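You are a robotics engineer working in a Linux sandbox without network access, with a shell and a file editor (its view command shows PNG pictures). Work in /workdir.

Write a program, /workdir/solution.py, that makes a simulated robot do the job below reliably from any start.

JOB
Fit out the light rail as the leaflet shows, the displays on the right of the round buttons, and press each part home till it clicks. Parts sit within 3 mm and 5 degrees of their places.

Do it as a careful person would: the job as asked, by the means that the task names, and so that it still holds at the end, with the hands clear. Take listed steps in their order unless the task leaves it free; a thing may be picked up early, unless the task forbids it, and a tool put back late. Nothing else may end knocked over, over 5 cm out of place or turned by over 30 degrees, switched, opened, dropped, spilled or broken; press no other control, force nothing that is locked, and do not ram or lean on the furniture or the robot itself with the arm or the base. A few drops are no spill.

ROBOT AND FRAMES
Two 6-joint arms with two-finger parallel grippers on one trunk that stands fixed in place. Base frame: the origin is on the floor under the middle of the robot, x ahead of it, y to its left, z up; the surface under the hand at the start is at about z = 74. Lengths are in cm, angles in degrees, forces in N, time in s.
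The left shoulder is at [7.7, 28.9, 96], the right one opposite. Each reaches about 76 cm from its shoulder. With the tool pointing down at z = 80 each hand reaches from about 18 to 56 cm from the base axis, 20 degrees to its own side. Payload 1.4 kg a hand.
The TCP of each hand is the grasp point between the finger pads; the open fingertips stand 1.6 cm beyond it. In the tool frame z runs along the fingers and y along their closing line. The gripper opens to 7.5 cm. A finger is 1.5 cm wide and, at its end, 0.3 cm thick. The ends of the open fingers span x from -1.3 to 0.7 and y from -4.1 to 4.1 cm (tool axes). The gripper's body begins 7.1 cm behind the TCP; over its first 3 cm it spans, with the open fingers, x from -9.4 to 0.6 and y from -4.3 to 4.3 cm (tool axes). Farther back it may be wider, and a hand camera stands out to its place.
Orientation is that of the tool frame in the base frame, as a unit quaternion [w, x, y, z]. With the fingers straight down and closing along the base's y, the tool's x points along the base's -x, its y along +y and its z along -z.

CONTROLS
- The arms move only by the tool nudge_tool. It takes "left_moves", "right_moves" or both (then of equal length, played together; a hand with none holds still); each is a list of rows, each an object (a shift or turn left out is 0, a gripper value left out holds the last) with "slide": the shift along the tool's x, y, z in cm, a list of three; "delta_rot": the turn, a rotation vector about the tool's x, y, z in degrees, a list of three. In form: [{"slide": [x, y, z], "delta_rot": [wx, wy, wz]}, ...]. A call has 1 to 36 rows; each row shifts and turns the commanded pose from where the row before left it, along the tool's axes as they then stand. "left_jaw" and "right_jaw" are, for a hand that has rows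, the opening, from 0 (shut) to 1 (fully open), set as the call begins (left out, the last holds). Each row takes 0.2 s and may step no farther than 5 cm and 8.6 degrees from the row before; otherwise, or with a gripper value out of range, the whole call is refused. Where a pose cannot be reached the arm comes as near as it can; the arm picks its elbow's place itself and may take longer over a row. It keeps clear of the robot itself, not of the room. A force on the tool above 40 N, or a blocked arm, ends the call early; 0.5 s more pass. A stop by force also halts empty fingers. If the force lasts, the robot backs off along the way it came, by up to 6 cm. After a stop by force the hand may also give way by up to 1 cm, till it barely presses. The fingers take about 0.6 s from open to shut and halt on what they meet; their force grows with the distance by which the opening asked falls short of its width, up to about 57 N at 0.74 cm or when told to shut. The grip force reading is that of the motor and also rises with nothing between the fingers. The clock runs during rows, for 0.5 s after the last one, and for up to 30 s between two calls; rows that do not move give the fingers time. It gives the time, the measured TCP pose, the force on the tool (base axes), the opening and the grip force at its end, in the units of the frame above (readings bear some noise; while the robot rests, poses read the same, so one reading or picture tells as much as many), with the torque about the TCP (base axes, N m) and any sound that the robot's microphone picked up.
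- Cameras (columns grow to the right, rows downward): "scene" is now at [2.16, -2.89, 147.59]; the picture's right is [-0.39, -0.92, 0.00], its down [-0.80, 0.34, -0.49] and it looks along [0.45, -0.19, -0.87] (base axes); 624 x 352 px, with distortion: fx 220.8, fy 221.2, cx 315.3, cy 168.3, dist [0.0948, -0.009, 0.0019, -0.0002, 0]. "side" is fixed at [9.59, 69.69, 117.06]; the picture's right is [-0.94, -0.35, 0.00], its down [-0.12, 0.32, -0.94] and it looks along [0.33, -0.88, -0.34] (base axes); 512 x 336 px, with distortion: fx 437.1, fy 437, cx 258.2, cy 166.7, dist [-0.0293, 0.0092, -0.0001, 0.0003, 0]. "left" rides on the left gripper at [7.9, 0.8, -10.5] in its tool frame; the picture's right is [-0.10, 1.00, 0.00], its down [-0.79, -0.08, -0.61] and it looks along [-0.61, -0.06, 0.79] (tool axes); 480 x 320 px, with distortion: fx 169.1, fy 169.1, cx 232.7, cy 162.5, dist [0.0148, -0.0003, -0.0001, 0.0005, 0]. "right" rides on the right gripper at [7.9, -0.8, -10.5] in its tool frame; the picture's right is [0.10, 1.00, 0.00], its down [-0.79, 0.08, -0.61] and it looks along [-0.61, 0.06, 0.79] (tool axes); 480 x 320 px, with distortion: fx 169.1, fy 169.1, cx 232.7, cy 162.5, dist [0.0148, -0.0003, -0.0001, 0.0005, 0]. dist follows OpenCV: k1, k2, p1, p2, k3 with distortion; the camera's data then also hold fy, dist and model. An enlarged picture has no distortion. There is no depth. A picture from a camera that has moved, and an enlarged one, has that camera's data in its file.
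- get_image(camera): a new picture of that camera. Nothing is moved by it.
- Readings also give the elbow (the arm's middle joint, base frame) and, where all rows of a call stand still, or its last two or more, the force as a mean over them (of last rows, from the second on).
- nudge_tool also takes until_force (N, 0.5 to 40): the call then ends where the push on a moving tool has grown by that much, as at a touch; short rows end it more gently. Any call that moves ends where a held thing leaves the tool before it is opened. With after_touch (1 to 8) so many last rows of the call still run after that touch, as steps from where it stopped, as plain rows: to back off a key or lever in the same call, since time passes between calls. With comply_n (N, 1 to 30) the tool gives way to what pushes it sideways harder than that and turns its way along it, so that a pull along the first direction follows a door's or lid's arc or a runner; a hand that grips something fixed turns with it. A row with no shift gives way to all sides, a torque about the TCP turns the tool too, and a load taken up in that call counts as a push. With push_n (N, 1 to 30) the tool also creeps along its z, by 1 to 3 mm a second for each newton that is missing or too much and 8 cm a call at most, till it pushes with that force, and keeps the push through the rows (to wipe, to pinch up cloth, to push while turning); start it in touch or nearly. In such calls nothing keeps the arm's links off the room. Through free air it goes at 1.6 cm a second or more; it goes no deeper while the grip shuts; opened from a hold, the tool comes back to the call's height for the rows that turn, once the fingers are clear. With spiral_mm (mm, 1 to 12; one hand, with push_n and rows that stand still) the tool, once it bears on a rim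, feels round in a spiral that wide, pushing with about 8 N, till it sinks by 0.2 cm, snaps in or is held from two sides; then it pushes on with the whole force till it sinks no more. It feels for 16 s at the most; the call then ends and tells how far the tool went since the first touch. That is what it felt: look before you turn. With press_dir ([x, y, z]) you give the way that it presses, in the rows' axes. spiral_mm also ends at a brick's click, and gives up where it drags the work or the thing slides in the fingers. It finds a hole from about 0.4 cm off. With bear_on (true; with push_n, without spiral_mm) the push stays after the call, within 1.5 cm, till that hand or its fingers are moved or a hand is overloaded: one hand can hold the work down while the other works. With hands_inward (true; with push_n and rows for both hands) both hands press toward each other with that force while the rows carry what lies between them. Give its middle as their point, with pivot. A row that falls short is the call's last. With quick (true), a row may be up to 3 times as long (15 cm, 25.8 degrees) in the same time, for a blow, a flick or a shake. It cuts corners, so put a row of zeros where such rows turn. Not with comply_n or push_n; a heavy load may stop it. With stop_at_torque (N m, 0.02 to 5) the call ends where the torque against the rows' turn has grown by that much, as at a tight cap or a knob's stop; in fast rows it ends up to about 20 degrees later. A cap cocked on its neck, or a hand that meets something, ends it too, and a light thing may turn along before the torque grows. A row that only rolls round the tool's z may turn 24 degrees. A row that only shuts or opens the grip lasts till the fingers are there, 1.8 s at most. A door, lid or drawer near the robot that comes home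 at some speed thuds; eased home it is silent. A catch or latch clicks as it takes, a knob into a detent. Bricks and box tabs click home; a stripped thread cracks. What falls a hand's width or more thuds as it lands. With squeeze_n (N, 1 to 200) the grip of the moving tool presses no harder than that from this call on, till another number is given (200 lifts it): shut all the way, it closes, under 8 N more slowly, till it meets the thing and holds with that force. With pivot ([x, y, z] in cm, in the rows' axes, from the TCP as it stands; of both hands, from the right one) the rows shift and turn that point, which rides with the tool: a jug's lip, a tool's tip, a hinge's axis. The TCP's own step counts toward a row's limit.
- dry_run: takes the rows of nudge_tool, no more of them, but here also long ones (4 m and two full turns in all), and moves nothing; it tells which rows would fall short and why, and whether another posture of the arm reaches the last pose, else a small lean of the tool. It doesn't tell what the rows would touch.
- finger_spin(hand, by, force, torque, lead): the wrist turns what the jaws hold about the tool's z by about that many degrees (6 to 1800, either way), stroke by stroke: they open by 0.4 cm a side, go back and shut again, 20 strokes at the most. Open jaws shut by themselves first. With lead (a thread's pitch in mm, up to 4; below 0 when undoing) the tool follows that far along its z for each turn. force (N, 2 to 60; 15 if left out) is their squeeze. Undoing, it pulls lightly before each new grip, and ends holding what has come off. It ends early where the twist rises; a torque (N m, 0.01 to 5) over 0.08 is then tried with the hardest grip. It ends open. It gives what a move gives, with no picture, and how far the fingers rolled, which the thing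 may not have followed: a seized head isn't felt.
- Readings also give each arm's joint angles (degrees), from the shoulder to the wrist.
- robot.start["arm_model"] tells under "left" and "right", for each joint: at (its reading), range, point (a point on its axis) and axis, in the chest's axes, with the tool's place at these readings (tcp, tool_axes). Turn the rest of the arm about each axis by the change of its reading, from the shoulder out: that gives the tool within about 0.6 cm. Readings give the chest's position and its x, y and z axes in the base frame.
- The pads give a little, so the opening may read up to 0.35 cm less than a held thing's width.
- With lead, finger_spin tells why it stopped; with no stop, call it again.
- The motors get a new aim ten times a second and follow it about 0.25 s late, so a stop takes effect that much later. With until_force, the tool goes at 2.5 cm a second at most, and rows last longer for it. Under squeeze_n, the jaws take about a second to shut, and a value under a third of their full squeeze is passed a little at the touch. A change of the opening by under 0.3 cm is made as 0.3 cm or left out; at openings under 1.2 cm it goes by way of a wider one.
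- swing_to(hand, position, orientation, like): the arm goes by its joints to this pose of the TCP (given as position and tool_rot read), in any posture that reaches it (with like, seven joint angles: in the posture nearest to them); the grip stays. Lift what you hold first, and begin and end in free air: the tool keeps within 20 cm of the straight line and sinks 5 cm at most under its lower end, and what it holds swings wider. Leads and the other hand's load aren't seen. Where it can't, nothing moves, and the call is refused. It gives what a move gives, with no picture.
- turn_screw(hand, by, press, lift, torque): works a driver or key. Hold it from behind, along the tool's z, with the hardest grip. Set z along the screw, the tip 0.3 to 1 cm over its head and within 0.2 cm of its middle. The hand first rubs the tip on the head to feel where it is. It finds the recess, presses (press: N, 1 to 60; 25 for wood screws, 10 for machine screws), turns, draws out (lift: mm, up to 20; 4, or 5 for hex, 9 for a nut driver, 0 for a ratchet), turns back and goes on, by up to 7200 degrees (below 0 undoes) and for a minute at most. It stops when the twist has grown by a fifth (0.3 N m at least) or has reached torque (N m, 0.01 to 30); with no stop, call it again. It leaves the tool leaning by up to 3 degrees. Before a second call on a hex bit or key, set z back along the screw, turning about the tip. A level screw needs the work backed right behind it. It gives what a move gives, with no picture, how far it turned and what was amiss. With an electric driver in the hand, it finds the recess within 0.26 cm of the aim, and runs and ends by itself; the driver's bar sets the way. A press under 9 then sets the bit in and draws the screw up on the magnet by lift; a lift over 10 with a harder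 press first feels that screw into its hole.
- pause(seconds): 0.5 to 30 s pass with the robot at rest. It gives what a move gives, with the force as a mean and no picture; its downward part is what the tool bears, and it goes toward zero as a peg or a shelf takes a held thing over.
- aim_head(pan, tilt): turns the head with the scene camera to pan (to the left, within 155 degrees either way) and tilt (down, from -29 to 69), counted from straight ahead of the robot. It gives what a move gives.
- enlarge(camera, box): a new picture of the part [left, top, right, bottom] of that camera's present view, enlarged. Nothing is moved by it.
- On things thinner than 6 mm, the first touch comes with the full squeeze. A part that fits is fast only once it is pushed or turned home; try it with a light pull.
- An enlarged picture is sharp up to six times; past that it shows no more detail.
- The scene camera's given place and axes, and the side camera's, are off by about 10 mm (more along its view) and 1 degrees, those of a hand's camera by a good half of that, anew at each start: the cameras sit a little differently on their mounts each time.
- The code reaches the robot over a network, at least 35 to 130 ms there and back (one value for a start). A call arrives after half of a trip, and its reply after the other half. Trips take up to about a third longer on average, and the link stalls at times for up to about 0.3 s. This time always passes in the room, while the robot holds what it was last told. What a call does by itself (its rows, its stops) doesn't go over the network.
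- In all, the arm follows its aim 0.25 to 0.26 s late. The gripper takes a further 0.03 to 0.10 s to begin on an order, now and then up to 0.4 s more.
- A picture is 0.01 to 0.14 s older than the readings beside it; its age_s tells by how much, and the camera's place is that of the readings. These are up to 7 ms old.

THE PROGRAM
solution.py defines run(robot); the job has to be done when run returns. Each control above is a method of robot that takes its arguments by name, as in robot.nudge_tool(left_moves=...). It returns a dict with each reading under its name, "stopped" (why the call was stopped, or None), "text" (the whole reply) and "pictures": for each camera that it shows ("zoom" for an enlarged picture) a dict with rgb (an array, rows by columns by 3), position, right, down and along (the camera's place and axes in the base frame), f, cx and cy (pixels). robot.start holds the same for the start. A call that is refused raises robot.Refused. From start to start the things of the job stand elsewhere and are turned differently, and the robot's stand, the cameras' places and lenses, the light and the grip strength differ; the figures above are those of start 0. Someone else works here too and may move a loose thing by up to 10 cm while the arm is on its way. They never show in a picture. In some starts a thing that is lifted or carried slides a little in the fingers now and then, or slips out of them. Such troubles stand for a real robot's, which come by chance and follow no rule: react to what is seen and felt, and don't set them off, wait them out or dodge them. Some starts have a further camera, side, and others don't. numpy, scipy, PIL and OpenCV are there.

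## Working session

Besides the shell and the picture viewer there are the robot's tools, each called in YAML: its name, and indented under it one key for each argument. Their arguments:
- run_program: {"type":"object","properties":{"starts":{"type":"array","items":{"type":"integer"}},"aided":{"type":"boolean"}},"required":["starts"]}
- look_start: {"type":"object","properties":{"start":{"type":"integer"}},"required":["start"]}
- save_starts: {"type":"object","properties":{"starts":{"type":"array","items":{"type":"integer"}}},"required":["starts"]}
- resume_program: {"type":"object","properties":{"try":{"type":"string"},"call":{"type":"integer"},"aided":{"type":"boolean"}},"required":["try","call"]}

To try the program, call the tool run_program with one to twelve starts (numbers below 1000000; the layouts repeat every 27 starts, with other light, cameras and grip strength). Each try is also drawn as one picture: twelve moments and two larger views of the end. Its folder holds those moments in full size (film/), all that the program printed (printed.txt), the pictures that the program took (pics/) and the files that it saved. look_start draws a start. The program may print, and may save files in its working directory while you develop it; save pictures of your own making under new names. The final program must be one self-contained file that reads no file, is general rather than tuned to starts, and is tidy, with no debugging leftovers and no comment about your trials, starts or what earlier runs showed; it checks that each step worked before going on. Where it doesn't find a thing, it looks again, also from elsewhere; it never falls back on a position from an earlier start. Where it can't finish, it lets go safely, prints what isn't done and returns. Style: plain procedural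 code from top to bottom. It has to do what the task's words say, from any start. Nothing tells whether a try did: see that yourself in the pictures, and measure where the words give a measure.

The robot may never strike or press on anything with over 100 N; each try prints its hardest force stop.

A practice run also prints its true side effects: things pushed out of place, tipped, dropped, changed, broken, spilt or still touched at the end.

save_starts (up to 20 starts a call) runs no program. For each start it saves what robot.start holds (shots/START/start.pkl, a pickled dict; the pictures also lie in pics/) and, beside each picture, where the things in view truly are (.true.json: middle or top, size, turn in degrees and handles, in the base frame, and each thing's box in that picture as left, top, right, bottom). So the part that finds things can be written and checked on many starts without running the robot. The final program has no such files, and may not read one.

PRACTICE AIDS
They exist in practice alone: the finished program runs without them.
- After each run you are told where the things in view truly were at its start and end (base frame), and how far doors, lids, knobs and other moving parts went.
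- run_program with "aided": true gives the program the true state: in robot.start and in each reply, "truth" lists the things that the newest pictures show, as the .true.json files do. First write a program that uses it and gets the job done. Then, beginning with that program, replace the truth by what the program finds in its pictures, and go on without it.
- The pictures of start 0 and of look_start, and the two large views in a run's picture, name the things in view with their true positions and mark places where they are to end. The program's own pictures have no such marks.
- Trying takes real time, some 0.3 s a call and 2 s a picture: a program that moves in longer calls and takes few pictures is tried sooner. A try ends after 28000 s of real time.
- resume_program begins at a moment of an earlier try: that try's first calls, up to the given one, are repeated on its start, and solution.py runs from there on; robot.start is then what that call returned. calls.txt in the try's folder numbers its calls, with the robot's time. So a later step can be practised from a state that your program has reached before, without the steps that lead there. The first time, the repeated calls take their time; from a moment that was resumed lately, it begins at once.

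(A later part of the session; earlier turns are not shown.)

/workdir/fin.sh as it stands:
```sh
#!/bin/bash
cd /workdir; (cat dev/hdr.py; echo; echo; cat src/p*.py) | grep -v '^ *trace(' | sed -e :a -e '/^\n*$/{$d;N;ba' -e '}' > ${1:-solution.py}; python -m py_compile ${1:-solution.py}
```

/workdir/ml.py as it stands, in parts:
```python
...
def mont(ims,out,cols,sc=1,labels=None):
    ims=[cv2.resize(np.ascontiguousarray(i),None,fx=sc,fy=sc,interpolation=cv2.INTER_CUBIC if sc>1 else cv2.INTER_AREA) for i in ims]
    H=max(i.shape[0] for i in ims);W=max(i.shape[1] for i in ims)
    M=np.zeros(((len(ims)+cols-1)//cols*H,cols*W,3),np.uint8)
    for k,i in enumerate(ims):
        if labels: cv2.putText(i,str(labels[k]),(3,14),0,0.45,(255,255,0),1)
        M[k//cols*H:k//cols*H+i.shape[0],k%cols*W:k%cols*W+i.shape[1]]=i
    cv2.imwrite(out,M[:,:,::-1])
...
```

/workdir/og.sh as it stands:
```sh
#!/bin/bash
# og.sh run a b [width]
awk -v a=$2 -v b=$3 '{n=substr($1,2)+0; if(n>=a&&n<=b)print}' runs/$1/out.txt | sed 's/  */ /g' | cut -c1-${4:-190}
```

```bash
cd /workdir && ./og.sh 030_start163 238 257 130 | grep -v -E 'held|rail|slid'; echo; ./og.sh 030_start161 488 660 120 | grep -v -E 'held|rail|slid|check|lower| at '
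```

```text
[240] at [-0. -0.04 0.03 -0.09 -0.06 -0.08] [0.5, 0.4, 0.8]
[241] shut 3.91
[247] off [ 0.13 0.04 6.63 -0.42 -0.11 0.1 ]
[250] off [-0.08 0.22 2.48 -0.09 0.12 0.05]
[253] off [-0. 0.04 1.22 0.09 0.19 0.02]
[254] STOP in row 6 (right hand): the force on the tool passed its limit at 40 N (the readings are from after the stop); the comma
[254] pushed [ 0.19 -0.13 0.1 -0.18 0.11 0.07] [3.1, 2.0, 2.4] 394.0
[255] spiral [ 0.53 0.07 0. -0.28 2.6 0.87] [-3.0, -2.6, 7.5] 411.4 / [-0.02, 0.1, 0.04]

[492] seen [-0.22 -0.06 0.22 -0.03 0.07 -0.22] 0.50 0.97
[492] green module right 0.00 True [0, 0] [30.18 0.13] [ 46.52 -19.68]
[498] shut 3.94
[500] LOST
[511] SURVEY [('green module', [30.0, 0.0, 75.0, 0.0, -0.0, -145.0])]
[514] seen [-0.05 -0.2 0.16 -0.08 0. 0.03] 0.69 0.99
[514] green module right 0.00 True [0, 0] [30.33 0.38] [ 46.52 -19.68]
[520] shut 3.92
[526] off [ 0.12 0.05 6.66 0.15 -0.74 -0.32]
[529] off [-0.14 -0.04 3.33 0.05 0.16 0.21]
[532] off [-0.11 -0.04 2.07 -0.08 0.11 0.2 ]
[532] lead 0.08
[536] off [ 0.02 -0.22 2.21 -0.2 -0.17 0.22]
[539] off [ 0.09 -0.02 1.41 -0.15 -0.1 0.09]
[540] pushed [ 0.14 0.07 0.35 -0.14 -0.18 0.1 ] [-0.4, 2.2, 13.1] 879.2
[541] SOUND snap
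[541] spiral [-0.02 0.03 0.22 0.83 -1.19 0.22] [-0.2, 0.6, 3.6] 886.8 / [-0.04, 0.04, -0.29]
[551] pressed 20 [-0.09 0.13 -0.13] [-1.9, -3.2, 18.6]
[552] DONE green module
[556] seen [-0.15 -0.08 0.11 -0.02 0.33 0.23] 0.65 0.86
[556] zone controller left 0.12 True [0, 0] [38.97 -0.07] [46.41 16.5 ]
[564] shut 3.96
[568] LOST
[579] SURVEY [('zone controller', [41.0, 3.0, 75.0, 0.0, 0.0, 99.0])]
[582] seen [ 0.17 -0.22 0.07 -0.04 -0.08 0.33] 0.73 0.76
[582] zone controller right 5.55 False [-30, -30] [41.23 3.69] [30. 0.]
[589] shut 5.94
[596] down [-0.07 0.04 0.16 -0.01 -0.38 0.62] [-2.0, -1.5, 4.3]
[605] seen [ 0.31 0.56 0.15 0.04 -0.1 0.49] 0.69 0.71
[605] zone controller left 0.00 True [0, 0] [30.13 -0.63] [46.41 16.5 ]
[612] seen [-6.4 5.33 0.01 -0.14 -0.09 1.39] 0.53 0.61
[612] zone controller left 0.00 True [0, 0] [38.45 -0.52] [46.41 16.5 ]
[615] seen [-0.07 -0.11 -0.04 0.12 -0.03 -0.25] 0.55 0.86
[615] zone controller left 0.00 True [0, 0] [38.43 -0.4 ] [46.41 16.5 ]
[621] shut 3.96
[623] LOST
[635] SURVEY [('zone controller', [38.0, 1.0, 75.0, -0.0, 0.0, -155.0])]
[640] pluck [38.69 1.39 75.1 ] [np.float64(4.332664591005152), np.float64(0.29999999999946), np.float64(13.0594261677175
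[644] plucked 3.96
[660] SURVEY [('zone controller', [30.0, 10.0, 75.0, -0.0, -0.0, -150.0])]
```

```bash
cd /workdir && ./fin.sh && python - <<'E'
import ast,re,collections
s=open('solution.py').read(); t=ast.parse(s)
names=collections.Counter(n.id for n in ast.walk(t) if isinstance(n,ast.Name) and isinstance(n.ctx,ast.Load))
top=[]
for n in t.body:
    if isinstance(n,ast.FunctionDef): top.append(n.name)
    elif isinstance(n,ast.Assign): top+= [m.id for x in n.targets for m in ast.walk(x) if isinstance(m,ast.Name) and isinstance(m.ctx,ast.Store)]
    elif isinstance(n,(ast.Import,ast.ImportFrom)): top+=[(a.asname or a.name) for a in n.names]
print('unused',[x for x in top if not names[x]], 'dups',[k for k,v in collections.Counter(top).items() if v>1])
for f in t.body:
    if isinstance(f,ast.FunctionDef):
        st={n.id for n in ast.walk(f) if isinstance(n,ast.Name) and isinstance(n.ctx,ast.Store)}|{a.arg for a in f.args.args}
        ld={n.id for n in ast.walk(f) if isinstance(n,ast.Name) and isinstance(n.ctx,ast.Load)}
        if st-ld-{'_'}: print(f.name,st-ld-{'_'})
        import builtins
        inner={a.arg for n in ast.walk(f) if isinstance(n,(ast.Lambda,ast.FunctionDef)) for a in n.args.args+[x for x in (n.args.vararg,n.args.kwarg) if x]}|{n.name for n in ast.walk(f) if isinstance(n,ast.FunctionDef)}
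        und=ld-st-set(top)-set(dir(builtins))-inner
        if und: print('undefined',f.name,und)
print(max(map(len,s.split('\n'))))
E
sed -n 1,32p solution.py; grep -n '#' solution.py | grep -v -e '-----' | cut -c1-150; tail -22 solution.py
```

```text
unused ['run'] dups []
undefined run {'refusal'}
120
"""Fit out the light rail as its leaflet shows.

The scene camera finds the rail, the leaflet and the loose parts, and each hand's camera calibrates its arm on the
rail. Each part is then looked at closely, taken (by way of the mat where it must be turned or change hands), lined up
over its seat by eye and pressed till it clicks. Poses are 4 x 4 matrices; lengths are in cm and angles in degrees.
"""
from itertools import accumulate, product

import cv2
import numpy as np
from numpy.linalg import inv, norm
from scipy.optimize import least_squares
from scipy.spatial.transform import Rotation


# ---------------------------------------------------------------- rigid motions

def turn(degrees):
    """Rotation matrix of a rotation vector given in degrees."""
    return Rotation.from_rotvec(np.radians(np.array(degrees, float))).as_matrix()


def frame(shift=(0, 0, 0), degrees=(0, 0, 0)):
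    pose = np.eye(4)
    pose[:3, :3] = turn(degrees)
    pose[:3, 3] = shift
    return pose


def twist(pose):
    """Shift and rotation vector of a pose, as six numbers."""
    return np.r_[pose[:3, 3], np.degrees(Rotation.from_matrix(pose[:3, :3]).as_rotvec())]
78:# A part's frame has its origin where the body meets the plug, z up and x toward the display.
79:# The rail's frame has its origin in the left hole at the top face, and x along the rail.
120:# A cover's glossy rim mirrors the mat, so it looks a little smaller than it is.
582:        if shape is COVER:  # Its dim outline tells its distance no better than the table's height does.
610:# Joint angles here are azimuth, shoulder, elbow, wrist pitch, wrist yaw and roll, alike for both arms.
615:LONGEST_STRETCH = UPPER_ARM + FOREARM - 0.3  # With a straighter elbow the force readings run wild.
621:# Each link's number, mass and centre of mass.
624:# What is expected of an arm's errors: six each for its stand, its joints' zeros, their give and its flange.
772:# The dict cell holds all that is known: the last reading, each arm's calibration and the things' poses.
1061:# Distance along the rail from the hand's own end, roll, outward lean, sideways lean and stand-off.
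1230:    elif part["pose"][2, 2] < -0.9:  # Upside down, it is let go just short of its side and tips onto it.
1269:# A small and a large slide in the fingers: how much better it must fit, its spread, and the (x, z, pitch) to try.
1632:    if not seat["clicked"] or is_long(part["shape"]):  # A long part can click while one end still stands proud.
1776:                if seat["shaken"] and seat["shape"] is not CONTROLLER:  # The controller is pressed through the beacon.
                    press_home(cell, seat)
        take_stock(cell)
        if not open_seats(cell):
            return None
    return "not every part could be found, reached and pressed home"


def run(robot):
    cell = new_cell(robot)
    try:
        trouble = prepare(cell) or fit_out(cell)
    except robot.Refused as refusal:
        trouble = f"the robot refused a call ({refusal})"
    for hand in SIDES:
        if cell[hand]["loaded"]:
            lower(cell, hand)
            let_go(cell, hand)
    if trouble:
        missing = ", ".join(seat["shape"]["name"] for seat in open_seats(cell)) if cell["seats"] else "all parts"
        print(f"Not done: {trouble}. Still to be fitted: {missing}.")
    else:
        print("Done: every part has clicked home on the rail.")
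```

```bash
cd /workdir && cmp solution.py /tmp/final.py && cp solution.py final_031.py && md5sum solution.py
```

```text
8c6a4aeecf90aa6575f8cd645df84b95  solution.py
```

run_program:
  starts: [2704,2705,2706,2707,2708,2709,2710,2711,2712,2713,2714,2715]

```text
start 2704: the program ran to its end; ended at 1052 s after 642 calls; force stops 0; side effects: none; picture: runs/031_start2704/film.png
truly, at the start (base frame, cm): end terminator middle [36.4, 1.6, 75.0], turned -64.0 degrees; zone controller middle [58.9, -35.9, 75.6], turned -111.0 degrees; light module middle [56.1, -46.0, 75.3], turned 169.0 degrees; blank cover middle [32.1, -42.8, 75.1], turned -131.0 degrees; light module middle [58.5, 0.8, 75.3], turned 96.0 degrees; blank cover middle [66.7, -51.0, 75.1], turned -178.0 degrees; light module middle [48.5, -19.2, 75.3], turned 72.0 degrees; blank cover middle [47.3, -4.0, 75.1], turned -10.0 degrees; light module middle [50.9, 12.0, 75.3], turned 144.0 degrees; end terminator middle [26.0, 2.1, 75.0], turned -3.0 degrees; beacon middle [57.8, 26.2, 75.5], turned 117.0 degrees
truly, at the end (base frame, cm): end terminator middle [43.0, -40.4, 77.1], turned -164.0 degrees; zone controller middle [43.0, 0.8, 77.2], turned -90.0 degrees; light module middle [43.0, -5.7, 76.9], turned -90.0 degrees; blank cover middle [43.0, -10.7, 76.7], turned -90.0 degrees; light module middle [43.0, -15.6, 76.9], turned -90.0 degrees; blank cover middle [43.0, -30.5, 76.7], turned -90.0 degrees; light module middle [43.0, -25.5, 76.9], turned -90.0 degrees; blank cover middle [43.0, -20.6, 76.7], turned 90.0 degrees; light module middle [43.0, -35.5, 76.9], turned -91.0 degrees; end terminator middle [43.0, 5.4, 77.1], turned 89.0 degrees; beacon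 middle [43.0, 2.0, 80.3], turned 53.0 degrees
Done: every part has clicked home on the rail.

start 2705: the program ran to its end; ended at 838 s after 570 calls; force stops 0; side effects: none; picture: runs/031_start2705/film.png
truly, at the start (base frame, cm): end terminator middle [56.1, 36.9, 75.0], turned -52.0 degrees; zone controller middle [61.2, -23.8, 75.6], turned 105.0 degrees; light module middle [52.4, -37.6, 75.3], turned 155.0 degrees; blank cover middle [70.7, -36.3, 75.1], turned 21.0 degrees; light module middle [60.8, 15.4, 75.3], turned 113.0 degrees; blank cover middle [61.3, -10.7, 75.1], turned -134.0 degrees; light module middle [51.7, -52.1, 75.3], turned 23.0 degrees; blank cover middle [25.4, -27.8, 75.1], turned -92.0 degrees; light module middle [39.5, 17.7, 75.3], turned 47.0 degrees; end terminator middle [43.5, -0.5, 75.0], turned 146.0 degrees; beacon middle [48.3, 23.5, 75.5], turned 89.0 degrees
truly, at the end (base frame, cm): end terminator middle [48.0, 15.4, 77.1], turned -176.0 degrees; zone controller middle [48.0, 10.8, 77.2], turned -90.0 degrees; light module middle [48.0, 4.3, 76.9], turned -90.0 degrees; blank cover middle [48.0, -20.5, 76.7], turned -91.0 degrees; light module middle [48.0, -5.6, 76.9], turned -90.0 degrees; blank cover middle [48.0, -0.7, 76.7], turned -90.0 degrees; light module middle [48.0, -15.5, 76.9], turned -90.0 degrees; blank cover middle [48.0, -10.6, 76.7], turned 90.0 degrees; light module middle [48.0, -25.5, 76.9], turned -89.0 degrees; end terminator middle [48.0, -30.4, 77.1], turned -119.0 degrees; beacon middle [48.0, 12.0, 80.3], turned 90.0 degrees
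Done: every part has clicked home on the rail.

start 2706: the program ran to its end; ended at 1045 s after 649 calls; force stops 0; side effects: none; picture: runs/031_start2706/film.png
truly, at the start (base frame, cm): end terminator middle [41.5, 8.5, 75.0], turned 3.0 degrees; zone controller middle [56.4, -4.5, 75.6], turned 115.0 degrees; light module middle [58.7, -51.1, 75.3], turned 88.0 degrees; blank cover middle [35.2, -56.2, 75.1], turned -72.0 degrees; light module middle [29.9, 10.6, 75.3], turned -13.0 degrees; blank cover middle [57.1, -36.1, 75.1], turned 180.0 degrees; light module middle [36.6, -15.9, 75.3], turned 105.0 degrees; blank cover middle [56.7, -25.7, 75.1], turned -148.0 degrees; light module middle [69.7, 14.5, 75.3], turned -71.0 degrees; end terminator middle [54.3, 2.1, 75.0], turned -13.0 degrees; beacon middle [53.8, -12.5, 75.5], turned -58.0 degrees
truly, at the end (base frame, cm): end terminator middle [48.0, -40.4, 77.1], turned -133.0 degrees; zone controller middle [48.0, 0.8, 77.2], turned -90.0 degrees; light module middle [48.0, -5.7, 76.9], turned -90.0 degrees; blank cover middle [48.0, -10.7, 76.7], turned 89.0 degrees; light module middle [48.0, -15.6, 76.9], turned -90.0 degrees; blank cover middle [48.0, -30.5, 76.7], turned 91.0 degrees; light module middle [48.0, -25.5, 76.9], turned -91.0 degrees; blank cover middle [48.0, -20.6, 76.7], turned -89.0 degrees; light module middle [48.0, -35.5, 76.9], turned -90.0 degrees; end terminator middle [48.0, 5.4, 77.1], turned 135.0 degrees; beacon middle [48.0, 2.0, 80.3], turned 102.0 degrees
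Done: every part has clicked home on the rail.

start 2707: the program ran to its end; ended at 1047 s after 667 calls; force stops 0; side effects: none; picture: runs/031_start2707/film.png
truly, at the start (base frame, cm): end terminator middle [49.3, -13.8, 75.0], turned 108.0 degrees; zone controller middle [78.3, 20.0, 75.6], turned -124.0 degrees; light module middle [50.6, -54.9, 75.3], turned -38.0 degrees; blank cover middle [64.9, -19.4, 75.1], turned 8.0 degrees; light module middle [51.2, 35.5, 75.3], turned -96.0 degrees; blank cover middle [45.4, -30.1, 75.1], turned 45.0 degrees; light module middle [44.2, -21.6, 75.3], turned -69.0 degrees; blank cover middle [49.4, -37.4, 75.1], turned -158.0 degrees; light module middle [64.0, -8.0, 75.3], turned 104.0 degrees; end terminator middle [64.7, 10.4, 75.0], turned -89.0 degrees; beacon middle [46.7, 9.7, 75.5], turned -23.0 degrees
truly, at the end (base frame, cm): end terminator middle [53.0, 15.4, 77.1], turned -97.0 degrees; zone controller middle [53.0, 10.8, 77.2], turned -90.0 degrees; light module middle [53.0, 4.3, 76.9], turned -90.0 degrees; blank cover middle [53.0, -20.5, 76.7], turned 90.0 degrees; light module middle [53.0, -5.6, 76.9], turned -90.0 degrees; blank cover middle [53.0, -10.6, 76.7], turned 90.0 degrees; light module middle [53.0, -15.5, 76.9], turned -91.0 degrees; blank cover middle [53.0, -0.7, 76.7], turned -89.0 degrees; light module middle [53.0, -25.5, 76.9], turned -90.0 degrees; end terminator middle [53.0, -30.4, 77.1], turned -110.0 degrees; beacon middle [53.0, 12.0, 80.3], turned 115.0 degrees
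Done: every part has clicked home on the rail.

start 2708: the program ran to its end; ended at 969 s after 627 calls; force stops 0; side effects: none; picture: runs/031_start2708/film.png
truly, at the start (base frame, cm): end terminator middle [72.0, 32.5, 75.0], turned -126.0 degrees; zone controller middle [55.9, 9.7, 75.6], turned 174.0 degrees; light module middle [32.0, -21.8, 75.3], turned -51.0 degrees; blank cover middle [52.5, -21.8, 75.1], turned 8.0 degrees; light module middle [36.6, 25.1, 75.3], turned 125.0 degrees; blank cover middle [62.7, -31.7, 75.1], turned -148.0 degrees; light module middle [39.5, -7.2, 75.3], turned -91.0 degrees; blank cover middle [54.5, -4.0, 75.1], turned 156.0 degrees; light module middle [68.7, 42.1, 75.3], turned 39.0 degrees; end terminator middle [63.1, 29.5, 75.0], turned -73.0 degrees; beacon middle [50.0, 37.4, 75.5], turned -78.0 degrees
truly, at the end (base frame, cm): end terminator middle [48.0, 20.4, 77.1], turned 167.0 degrees; zone controller middle [48.0, 15.8, 77.2], turned -90.0 degrees; light module middle [48.0, 9.3, 76.9], turned -90.0 degrees; blank cover middle [48.0, -5.6, 76.7], turned 91.0 degrees; light module middle [48.0, -0.6, 76.9], turned -90.0 degrees; blank cover middle [48.0, -15.5, 76.7], turned -89.0 degrees; light module middle [48.0, -10.5, 76.9], turned -90.0 degrees; blank cover middle [48.0, 4.3, 76.7], turned 91.0 degrees; light module middle [48.0, -20.5, 76.9], turned -90.0 degrees; end terminator middle [48.0, -25.4, 77.1], turned -128.0 degrees; beacon middle [48.0, 17.0, 80.3], turned 90.0 degrees
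Done: every part has clicked home on the rail.

start 2709: the program ran to its end; ended at 956 s after 629 calls; force stops 0; side effects: none; picture: runs/031_start2709/film.png
truly, at the start (base frame, cm): end terminator middle [55.4, 2.5, 75.0], turned -116.0 degrees; zone controller middle [63.1, -5.6, 75.6], turned 69.0 degrees; light module middle [54.4, -15.3, 75.3], turned 62.0 degrees; blank cover middle [49.3, -48.4, 75.1], turned 45.0 degrees; light module middle [62.1, 34.7, 75.3], turned -113.0 degrees; blank cover middle [33.6, -38.9, 75.1], turned -24.0 degrees; light module middle [56.1, -34.6, 75.3], turned 112.0 degrees; blank cover middle [31.3, -17.9, 75.1], turned 68.0 degrees; light module middle [53.7, 21.4, 75.3], turned 83.0 degrees; end terminator middle [38.9, 13.1, 75.0], turned -170.0 degrees; beacon middle [38.3, 23.1, 75.5], turned -32.0 degrees
truly, at the end (base frame, cm): end terminator middle [48.0, 15.4, 77.1], turned -104.0 degrees; zone controller middle [48.0, 10.8, 77.2], turned -90.0 degrees; light module middle [48.0, 4.3, 76.9], turned -90.0 degrees; blank cover middle [48.0, -0.7, 76.7], turned 90.0 degrees; light module middle [48.0, -5.6, 76.9], turned -90.0 degrees; blank cover middle [48.0, -20.5, 76.7], turned -90.0 degrees; light module middle [48.0, -15.5, 76.9], turned -90.0 degrees; blank cover middle [48.0, -10.6, 76.7], turned 89.0 degrees; light module middle [48.0, -25.5, 76.9], turned -91.0 degrees; end terminator middle [48.0, -30.4, 77.1], turned -121.0 degrees; beacon middle [48.0, 12.0, 80.3], turned -97.0 degrees
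Done: every part has clicked home on the rail.

start 2710: the program ran to its end; ended at 1073 s after 690 calls; force stops 0; side effects: none; picture: runs/031_start2710/film.png
truly, at the start (base frame, cm): end terminator middle [30.8, 4.6, 75.0], turned -82.0 degrees; zone controller middle [28.8, 13.3, 75.6], turned -40.0 degrees; light module middle [50.6, -36.3, 75.3], turned -159.0 degrees; blank cover middle [67.8, -33.9, 75.1], turned 159.0 degrees; light module middle [44.4, 35.9, 75.3], turned 78.0 degrees; blank cover middle [61.7, -8.8, 75.1], turned 140.0 degrees; light module middle [54.3, -23.1, 75.3], turned -25.0 degrees; blank cover middle [37.7, 6.3, 75.1], turned -151.0 degrees; light module middle [58.8, 40.8, 75.3], turned 35.0 degrees; end terminator middle [55.3, 20.9, 75.0], turned -53.0 degrees; beacon middle [59.8, 12.5, 75.5], turned -57.0 degrees
truly, at the end (base frame, cm): end terminator middle [48.0, -25.4, 77.1], turned -131.0 degrees; zone controller middle [48.0, 15.8, 77.2], turned -90.0 degrees; light module middle [48.0, 9.3, 76.9], turned -90.0 degrees; blank cover middle [48.0, -15.5, 76.7], turned -90.0 degrees; light module middle [48.0, -0.6, 76.9], turned -90.0 degrees; blank cover middle [48.0, -5.6, 76.7], turned 91.0 degrees; light module middle [48.0, -10.5, 76.9], turned -90.0 degrees; blank cover middle [48.0, 4.3, 76.7], turned 89.0 degrees; light module middle [48.0, -20.5, 76.9], turned -89.0 degrees; end terminator middle [48.0, 20.4, 77.1], turned -151.0 degrees; beacon middle [48.0, 17.0, 80.3], turned -69.0 degrees
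Done: every part has clicked home on the rail.

start 2711: the program ran to its end; ended at 1196 s after 743 calls; force stops 0; side effects: none; picture: runs/031_start2711/film.png
truly, at the start (base frame, cm): end terminator middle [49.7, 32.8, 75.0], turned -6.0 degrees; zone controller middle [55.0, 3.9, 75.6], turned -121.0 degrees; light module middle [43.4, -36.6, 75.3], turned -129.0 degrees; blank cover middle [54.6, -23.0, 75.1], turned -101.0 degrees; light module middle [36.1, 45.4, 75.3], turned 94.0 degrees; blank cover middle [74.7, -28.6, 75.1], turned 113.0 degrees; light module middle [61.3, -45.8, 75.3], turned 133.0 degrees; blank cover middle [42.0, 14.7, 75.1], turned 154.0 degrees; light module middle [32.1, 17.3, 75.3], turned -26.0 degrees; end terminator middle [51.0, 23.7, 75.0], turned -10.0 degrees; beacon middle [67.8, 34.8, 75.5], turned 109.0 degrees
truly, at the end (base frame, cm): end terminator middle [48.0, 20.4, 77.1], turned 97.0 degrees; zone controller middle [48.0, 15.8, 77.2], turned -90.0 degrees; light module middle [48.0, 9.3, 76.9], turned -90.0 degrees; blank cover middle [48.0, -5.6, 76.7], turned -91.0 degrees; light module middle [48.0, -0.6, 76.9], turned -89.0 degrees; blank cover middle [48.0, -15.5, 76.7], turned -89.0 degrees; light module middle [48.0, -10.5, 76.9], turned -90.0 degrees; blank cover middle [48.0, 4.3, 76.7], turned -91.0 degrees; light module middle [48.0, -20.5, 76.9], turned -90.0 degrees; end terminator middle [48.0, -25.4, 77.1], turned -82.0 degrees; beacon middle [48.0, 17.0, 80.3], turned 134.0 degrees
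Done: every part has clicked home on the rail.

start 2712: the program ran to its end; ended at 1080 s after 710 calls; force stops 0; side effects: none; picture: runs/031_start2712/film.png
truly, at the start (base frame, cm): end terminator middle [38.8, 18.8, 75.0], turned 27.0 degrees; zone controller middle [56.3, -1.6, 75.6], turned -69.0 degrees; light module middle [60.4, -25.0, 75.3], turned 89.0 degrees; blank cover middle [66.1, -45.8, 75.1], turned 5.0 degrees; light module middle [57.4, 26.0, 75.3], turned -12.0 degrees; blank cover middle [71.6, -28.4, 75.1], turned -58.0 degrees; light module middle [54.1, -13.4, 75.3], turned -79.0 degrees; blank cover middle [31.6, -35.3, 75.1], turned 165.0 degrees; light module middle [54.1, 13.8, 75.3], turned -163.0 degrees; end terminator middle [41.8, 29.8, 75.0], turned 72.0 degrees; beacon middle [36.6, -4.7, 75.5], turned -21.0 degrees
truly, at the end (base frame, cm): end terminator middle [48.0, -25.4, 77.1], turned -130.0 degrees; zone controller middle [48.0, 15.8, 77.2], turned -89.0 degrees; light module middle [48.0, 9.3, 76.9], turned -90.0 degrees; blank cover middle [48.0, -5.6, 76.7], turned 89.0 degrees; light module middle [48.0, -0.6, 76.9], turned -90.0 degrees; blank cover middle [48.0, -15.5, 76.7], turned 91.0 degrees; light module middle [48.0, -10.5, 76.9], turned -90.0 degrees; blank cover middle [48.0, 4.4, 76.7], turned -89.0 degrees; light module middle [48.0, -20.5, 76.9], turned -90.0 degrees; end terminator middle [48.0, 20.4, 77.1], turned 79.0 degrees; beacon middle [48.0, 17.0, 80.3], turned 64.0 degrees
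Done: every part has clicked home on the rail.

start 2713: the program ran to its end; ended at 1045 s after 650 calls; force stops 0; side effects: none; picture: runs/031_start2713/film.png
truly, at the start (base frame, cm): end terminator middle [51.8, 29.8, 75.0], turned -112.0 degrees; zone controller middle [53.9, -34.4, 75.6], turned -43.0 degrees; light module middle [49.6, -45.3, 75.3], turned 90.0 degrees; blank cover middle [40.9, -38.4, 75.1], turned 169.0 degrees; light module middle [70.0, 7.3, 75.3], turned 90.0 degrees; blank cover middle [33.9, -37.6, 75.1], turned -154.0 degrees; light module middle [37.0, -21.5, 75.3], turned 154.0 degrees; blank cover middle [54.3, -17.7, 75.1], turned -162.0 degrees; light module middle [42.1, -4.5, 75.3], turned -121.0 degrees; end terminator middle [59.3, 8.0, 75.0], turned -38.0 degrees; beacon middle [43.3, 18.7, 75.5], turned 34.0 degrees
truly, at the end (base frame, cm): end terminator middle [48.0, -35.4, 77.1], turned -3.0 degrees; zone controller middle [48.0, 5.8, 77.2], turned -90.0 degrees; light module middle [48.0, -0.7, 76.9], turned -90.0 degrees; blank cover middle [48.0, -5.7, 76.7], turned -90.0 degrees; light module middle [48.0, -10.6, 76.9], turned -90.0 degrees; blank cover middle [48.0, -15.6, 76.7], turned -91.0 degrees; light module middle [48.0, -20.5, 76.9], turned -90.0 degrees; blank cover middle [48.0, -25.5, 76.7], turned -90.0 degrees; light module middle [48.0, -30.5, 76.9], turned -90.0 degrees; end terminator middle [48.0, 10.4, 77.1], turned 31.0 degrees; beacon middle [48.0, 7.0, 80.3], turned 86.0 degrees
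Done: every part has clicked home on the rail.

start 2714: the program ran to its end; ended at 1001 s after 681 calls; force stops 0; side effects: none; picture: runs/031_start2714/film.png
truly, at the start (base frame, cm): end terminator middle [35.0, 8.6, 75.0], turned 38.0 degrees; zone controller middle [58.2, 9.9, 75.6], turned -46.0 degrees; light module middle [35.9, -32.1, 75.3], turned 160.0 degrees; blank cover middle [42.8, -44.5, 75.1], turned -108.0 degrees; light module middle [56.1, 25.7, 75.3], turned 112.0 degrees; blank cover middle [56.2, -47.2, 75.1], turned 52.0 degrees; light module middle [54.0, -25.4, 75.3], turned 12.0 degrees; blank cover middle [43.1, 3.7, 75.1], turned -15.0 degrees; light module middle [37.3, -15.7, 75.3], turned 156.0 degrees; end terminator middle [37.7, -6.9, 75.0], turned 35.0 degrees; beacon middle [63.9, 19.5, 75.5], turned 155.0 degrees
truly, at the end (base frame, cm): end terminator middle [48.0, 10.4, 77.1], turned 76.0 degrees; zone controller middle [48.0, 5.8, 77.2], turned -90.0 degrees; light module middle [48.0, -0.7, 76.9], turned -91.0 degrees; blank cover middle [48.0, -5.7, 76.7], turned -90.0 degrees; light module middle [48.0, -10.6, 76.9], turned -90.0 degrees; blank cover middle [48.0, -15.6, 76.7], turned 90.0 degrees; light module middle [48.0, -20.5, 76.9], turned -90.0 degrees; blank cover middle [48.0, -25.5, 76.7], turned 90.0 degrees; light module middle [48.0, -30.5, 76.9], turned -90.0 degrees; end terminator middle [48.0, -35.4, 77.1], turned -134.0 degrees; beacon middle [48.0, 7.0, 80.3], turned 70.0 degrees
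Done: every part has clicked home on the rail.

start 2715: the program ran to its end; ended at 1142 s after 720 calls; force stops 0; side effects: none; picture: runs/031_start2715/film.png
truly, at the start (base frame, cm): end terminator middle [50.1, 21.4, 75.0], turned 41.0 degrees; zone controller middle [35.4, -20.4, 75.6], turned -78.0 degrees; light module middle [49.4, -50.8, 75.3], turned 40.0 degrees; blank cover middle [65.8, -48.1, 75.1], turned 6.0 degrees; light module middle [37.4, 26.3, 75.3], turned 162.0 degrees; blank cover middle [60.8, -29.2, 75.1], turned 48.0 degrees; light module middle [34.2, -40.1, 75.3], turned -34.0 degrees; blank cover middle [52.6, -18.5, 75.1], turned -156.0 degrees; light module middle [51.1, 8.7, 75.3], turned -123.0 degrees; end terminator middle [34.5, 6.9, 75.0], turned 36.0 degrees; beacon middle [37.6, -9.3, 75.5], turned -24.0 degrees; leaflet middle [77.4, -22.7, 87.3], turned -90.0 degrees
truly, at the end (base frame, cm): end terminator middle [43.0, 5.4, 77.1], turned -51.0 degrees; zone controller middle [43.0, 0.8, 77.2], turned -90.0 degrees; light module middle [43.0, -5.7, 76.9], turned -90.0 degrees; blank cover middle [43.0, -30.5, 76.7], turned -92.0 degrees; light module middle [43.0, -15.6, 76.9], turned -90.0 degrees; blank cover middle [43.0, -20.6, 76.7], turned 89.0 degrees; light module middle [43.0, -25.5, 76.9], turned -91.0 degrees; blank cover middle [43.0, -10.7, 76.7], turned 90.0 degrees; light module middle [43.0, -35.5, 76.9], turned -91.0 degrees; end terminator middle [43.0, -40.4, 77.1], turned -179.0 degrees; beacon middle [43.0, 2.0, 80.3], turned 163.0 degrees
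Done: every part has clicked home on the rail.
```

```bash
cd /workdir && ls runs/031_start2704 runs/031_start2704/film; ls runs/031_start2704/pics | tail -16 | tr '\n' ' '; echo; for d in runs/031_*; do echo $d $(ls $d/pics | grep 'scene.*png' | tr '\n' ' '); done; grep -n -A16 'def scene_views' solution.py; cat ml.py
```

```text
runs/031_start2704:
calls.txt
film
film.png
pics
printed.txt
solution.py

runs/031_start2704/film:
00_0s.png
01_57s.png
02_86s.png
03_134s.png
04_203s.png
05_256s.png
06_372s.png
07_463s.png
08_641s.png
09_882s.png
10_982s.png
11_1052s.png
675_zoom.json 675_zoom.png 686_scene.json 686_scene.png 687_zoom.json 687_zoom.png 688_zoom.json 688_zoom.png 689_zoom.json 689_zoom.png 690_zoom.json 690_zoom.png 691_zoom.json 691_zoom.png 692_zoom.json 692_zoom.png 
runs/031_start2704 000_scene.png 004_scene.png 686_scene.png
runs/031_start2705 000_scene.png 004_scene.png 613_scene.png
runs/031_start2706 000_scene.png 004_scene.png 693_scene.png
runs/031_start2707 000_scene.png 004_scene.png 483_scene.png 713_scene.png
runs/031_start2708 000_scene.png 004_scene.png 591_scene.png 670_scene.png
runs/031_start2709 000_scene.png 004_scene.png 377_scene.png 616_scene.png 670_scene.png
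runs/031_start2710 000_scene.png 004_scene.png 660_scene.png 736_scene.png
runs/031_start2711 000_scene.png 004_scene.png 715_scene.png 788_scene.png
runs/031_start2712 000_scene.png 004_scene.png 591_scene.png 756_scene.png
runs/031_start2713 000_scene.png 005_scene.png 277_scene.png 601_scene.png 647_scene.png 694_scene.png
runs/031_start2714 000_scene.png 004_scene.png 280_scene.png 569_scene.png 724_scene.png
runs/031_start2715 000_scene.png 005_scene.png 767_scene.png
925:def scene_views(cell, zoom=4):
926-    """The scene camera's view, and a sharper one of the bench that is joined from enlarged pictures."""
927-    picture = cell["robot"].get_image(camera="scene")["pictures"]["scene"]
928-    pose = cell["scene error"] @ camera_pose(picture)
929-    gains = balanced_gains(picture, pose)
930-    wide = make_view(picture, pose, gains)
931-    size = np.array(wide["hidden"].shape[::-1]) // zoom
932-    aim = project(dict(wide, pose=camera_pose(picture)), WORK_CENTRE - [1, 8, 0])[0]
933-    corner = np.round(aim - size * [1.4, 0.95]).astype(int)
934-    warp = np.array([[zoom, 0, -zoom * corner[0]], [0, zoom, -zoom * corner[1]], [0, 0, 1.0]])
935-    extent = tuple(int(pixels) for pixels in zoom * size * [2.8, 1.9])
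936-    blurred = cv2.warpAffine(wide["rgb"], warp[:2], extent)
937-    sharp = dict(wide, rgb=blurred.copy(), lens=warp @ wide["lens"], hidden=np.zeros(extent[::-1], np.uint8))
938-    for place in product(range(3), range(2)):
939-        start = corner + np.round(0.9 * size * place).astype(int)
940-        reply = cell["robot"].enlarge(camera="scene", box=np.r_[start, start + size].tolist())
941-        tile = make_view(reply["pictures"]["zoom"], pose, gains)
import cv2,numpy as np,sys,pickle,re
def mont(ims,out,cols,sc=1,labels=None):
    ims=[cv2.resize(np.ascontiguousarray(i),None,fx=sc,fy=sc,interpolation=cv2.INTER_CUBIC if sc>1 else cv2.INTER_AREA) for i in ims]
    H=max(i.shape[0] for i in ims);W=max(i.shape[1] for i in ims)
    M=np.zeros(((len(ims)+cols-1)//cols*H,cols*W,3),np.uint8)
    for k,i in enumerate(ims):
        if labels: cv2.putText(i,str(labels[k]),(3,14),0,0.45,(255,255,0),1)
        M[k//cols*H:k//cols*H+i.shape[0],k%cols*W:k%cols*W+i.shape[1]]=i
    cv2.imwrite(out,M[:,:,::-1])
if __name__=='__main__':
    L=[(i,l) for f in sys.argv[5:] for i,l in enumerate(pickle.load(open(f+'/log.pkl','rb'))) if re.search(sys.argv[4],l[0])]
    mont([l[2]['rgb'] for i,l in L],sys.argv[1],int(sys.argv[2]),float(sys.argv[3]),[f'{i} {l[0]}' for i,l in L])
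```

```bash
cd /workdir && python - <<'E'
import glob,cv2
from ml import mont
ds=sorted(glob.glob('runs/031_*'))
ims=[cv2.imread(sorted(glob.glob(d+'/pics/*_scene.png'))[-1])[15:225,190:470,::-1] for d in ds]
mont(ims,'v/a.png',4,1.7,[d[-4:] for d in ds])
fs=[f for d in ds for f in sorted(glob.glob(d+'/pics/*_scene.png'))[2:-1]]
mont([cv2.imread(f)[95:265,150:470,::-1] for f in fs],'v/b.png',3,2,[f[14:18]+' '+f[-13:-10] for f in fs])
E
```

```text
(no output)
```

View /workdir/v/a.png

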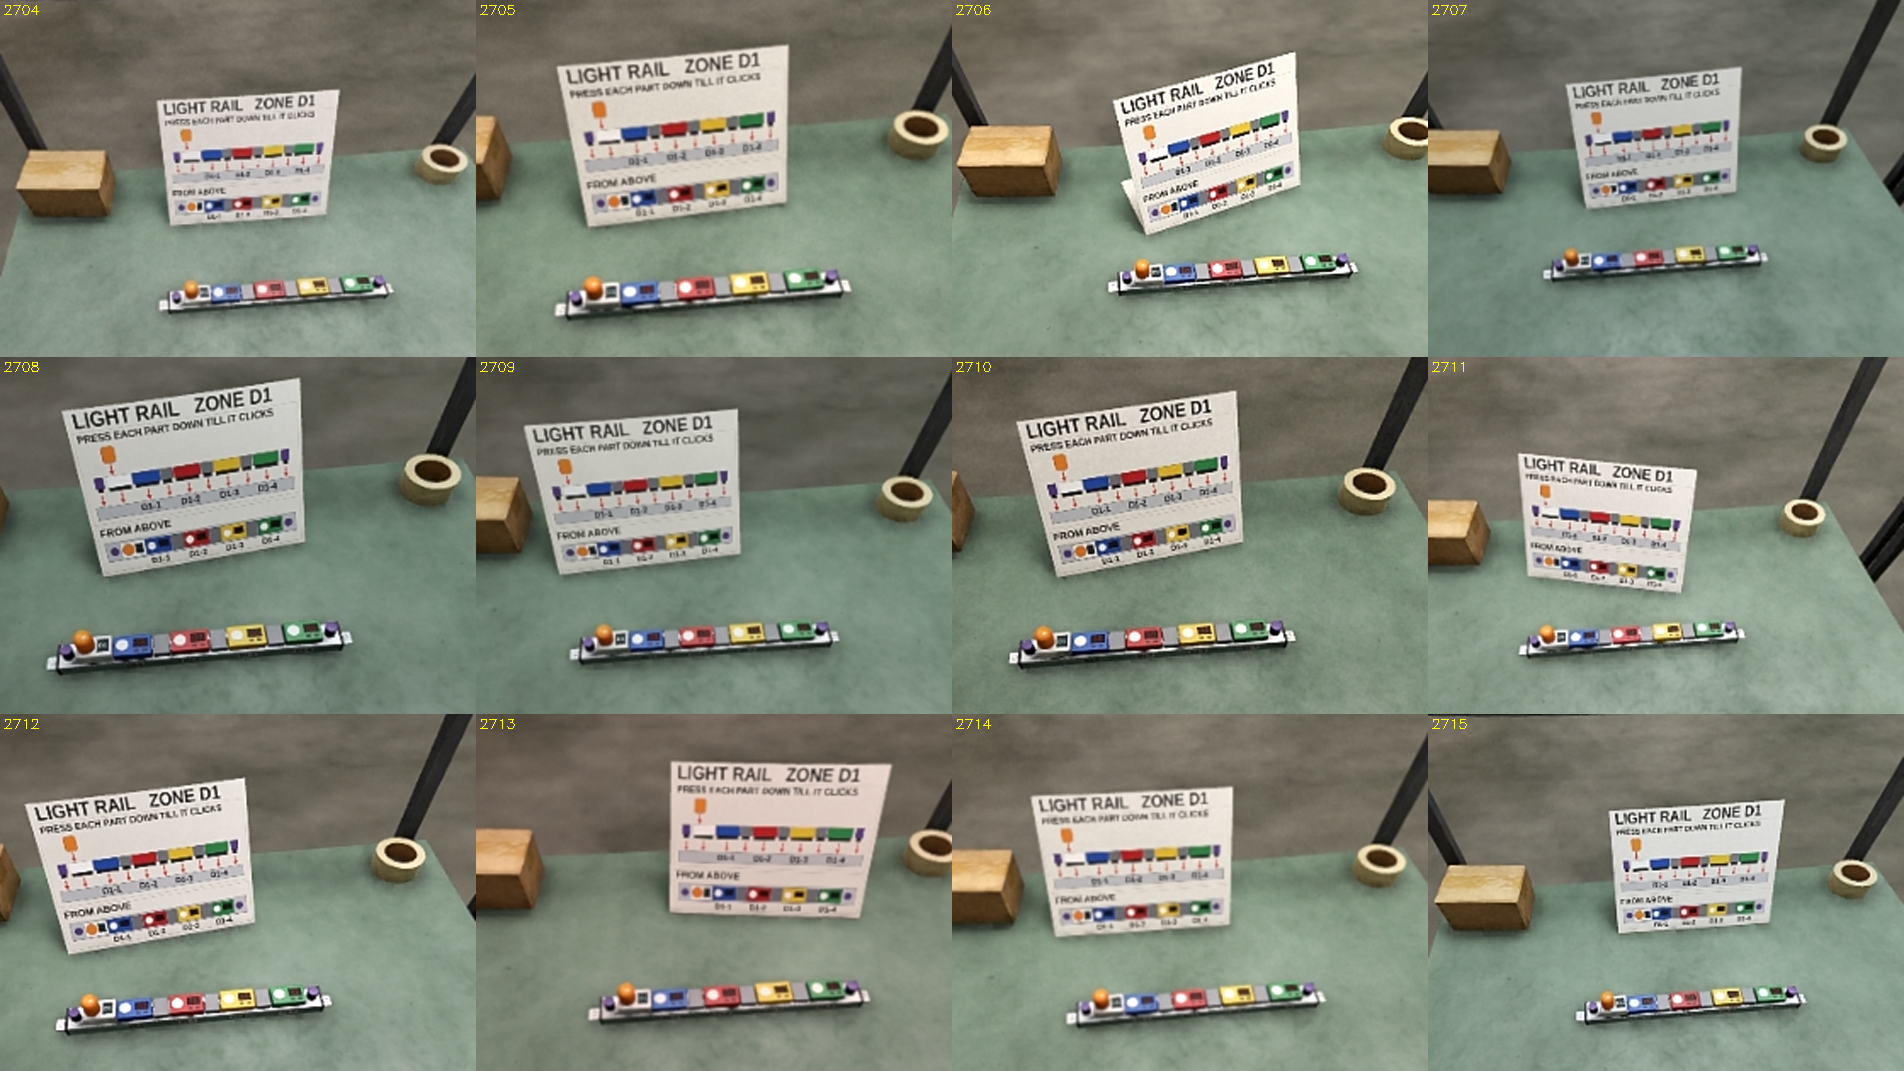

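View /workdir/v/b.png

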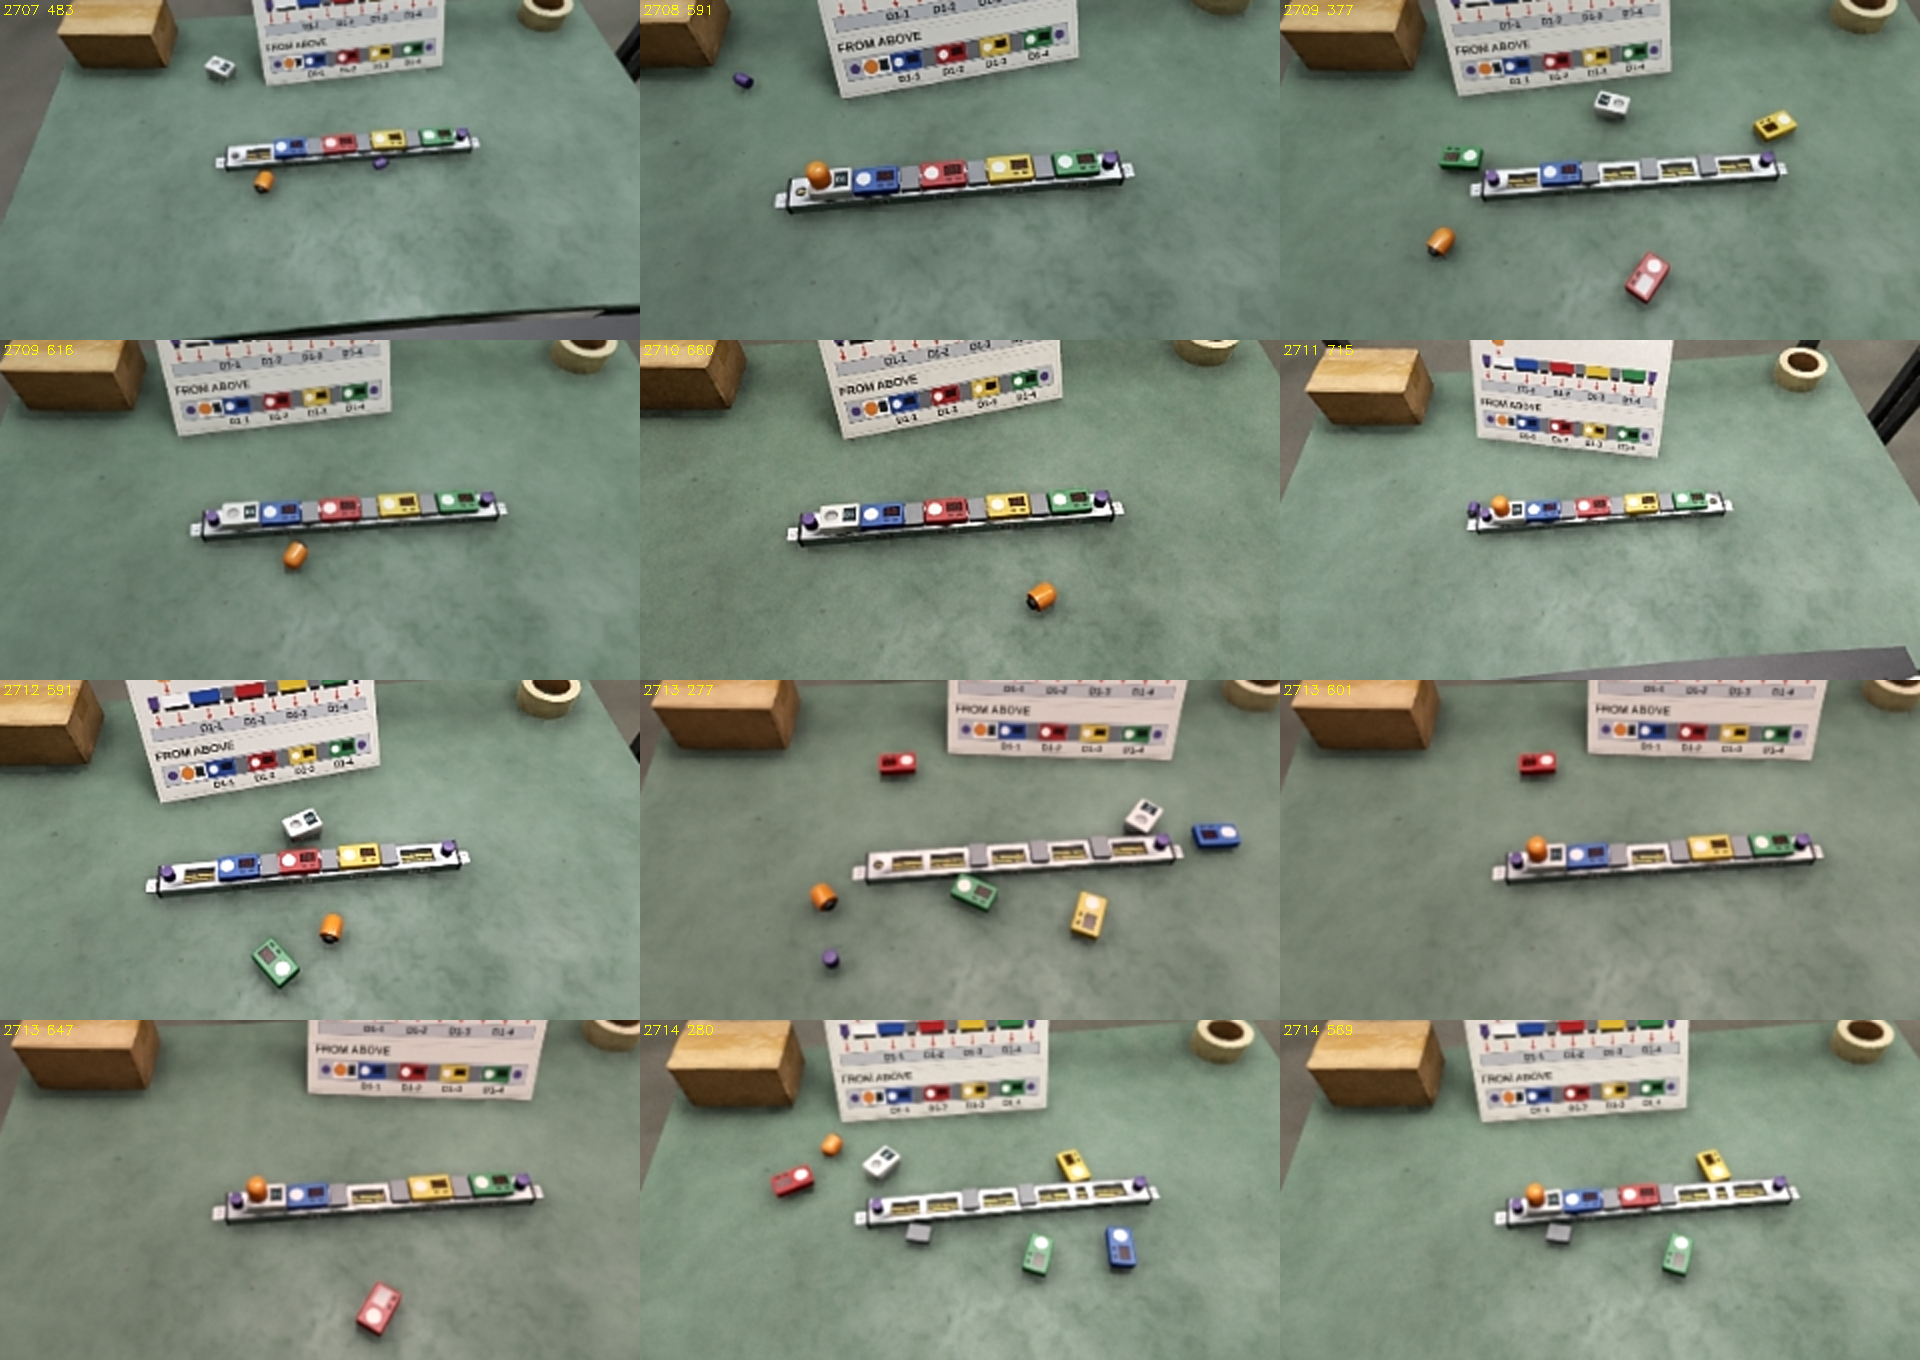

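```bash
cd /workdir && cat > x7.py <<'E'
import glob,cv2,sys
from ml import mont
ims=[];lab=[]
for a in sys.argv[1:]:
    s,n=a.split(':'); d=glob.glob('runs/*_start'+s)[-1]
    fs=[f for f in sorted(glob.glob(d+'/pics/*.png'),key=lambda f:int(f.split('/')[-1].split('_')[0])) if int(f.split('/')[-1].split('_')[0])<int(n)][-2:]
    ims+=[cv2.resize(cv2.imread(f),(480,320))[:,:,::-1] for f in fs]; lab+=[s+' '+f.split('/')[-1][:-4] for f in fs]
mont(ims,'v/a.png',6,0.6,lab)
E
python x7.py 2709:377 2709:616 2710:660 2712:591 2713:277 2713:647 2714:280; md5sum solution.py
```

```text
8c6a4aeecf90aa6575f8cd645df84b95  solution.py
```

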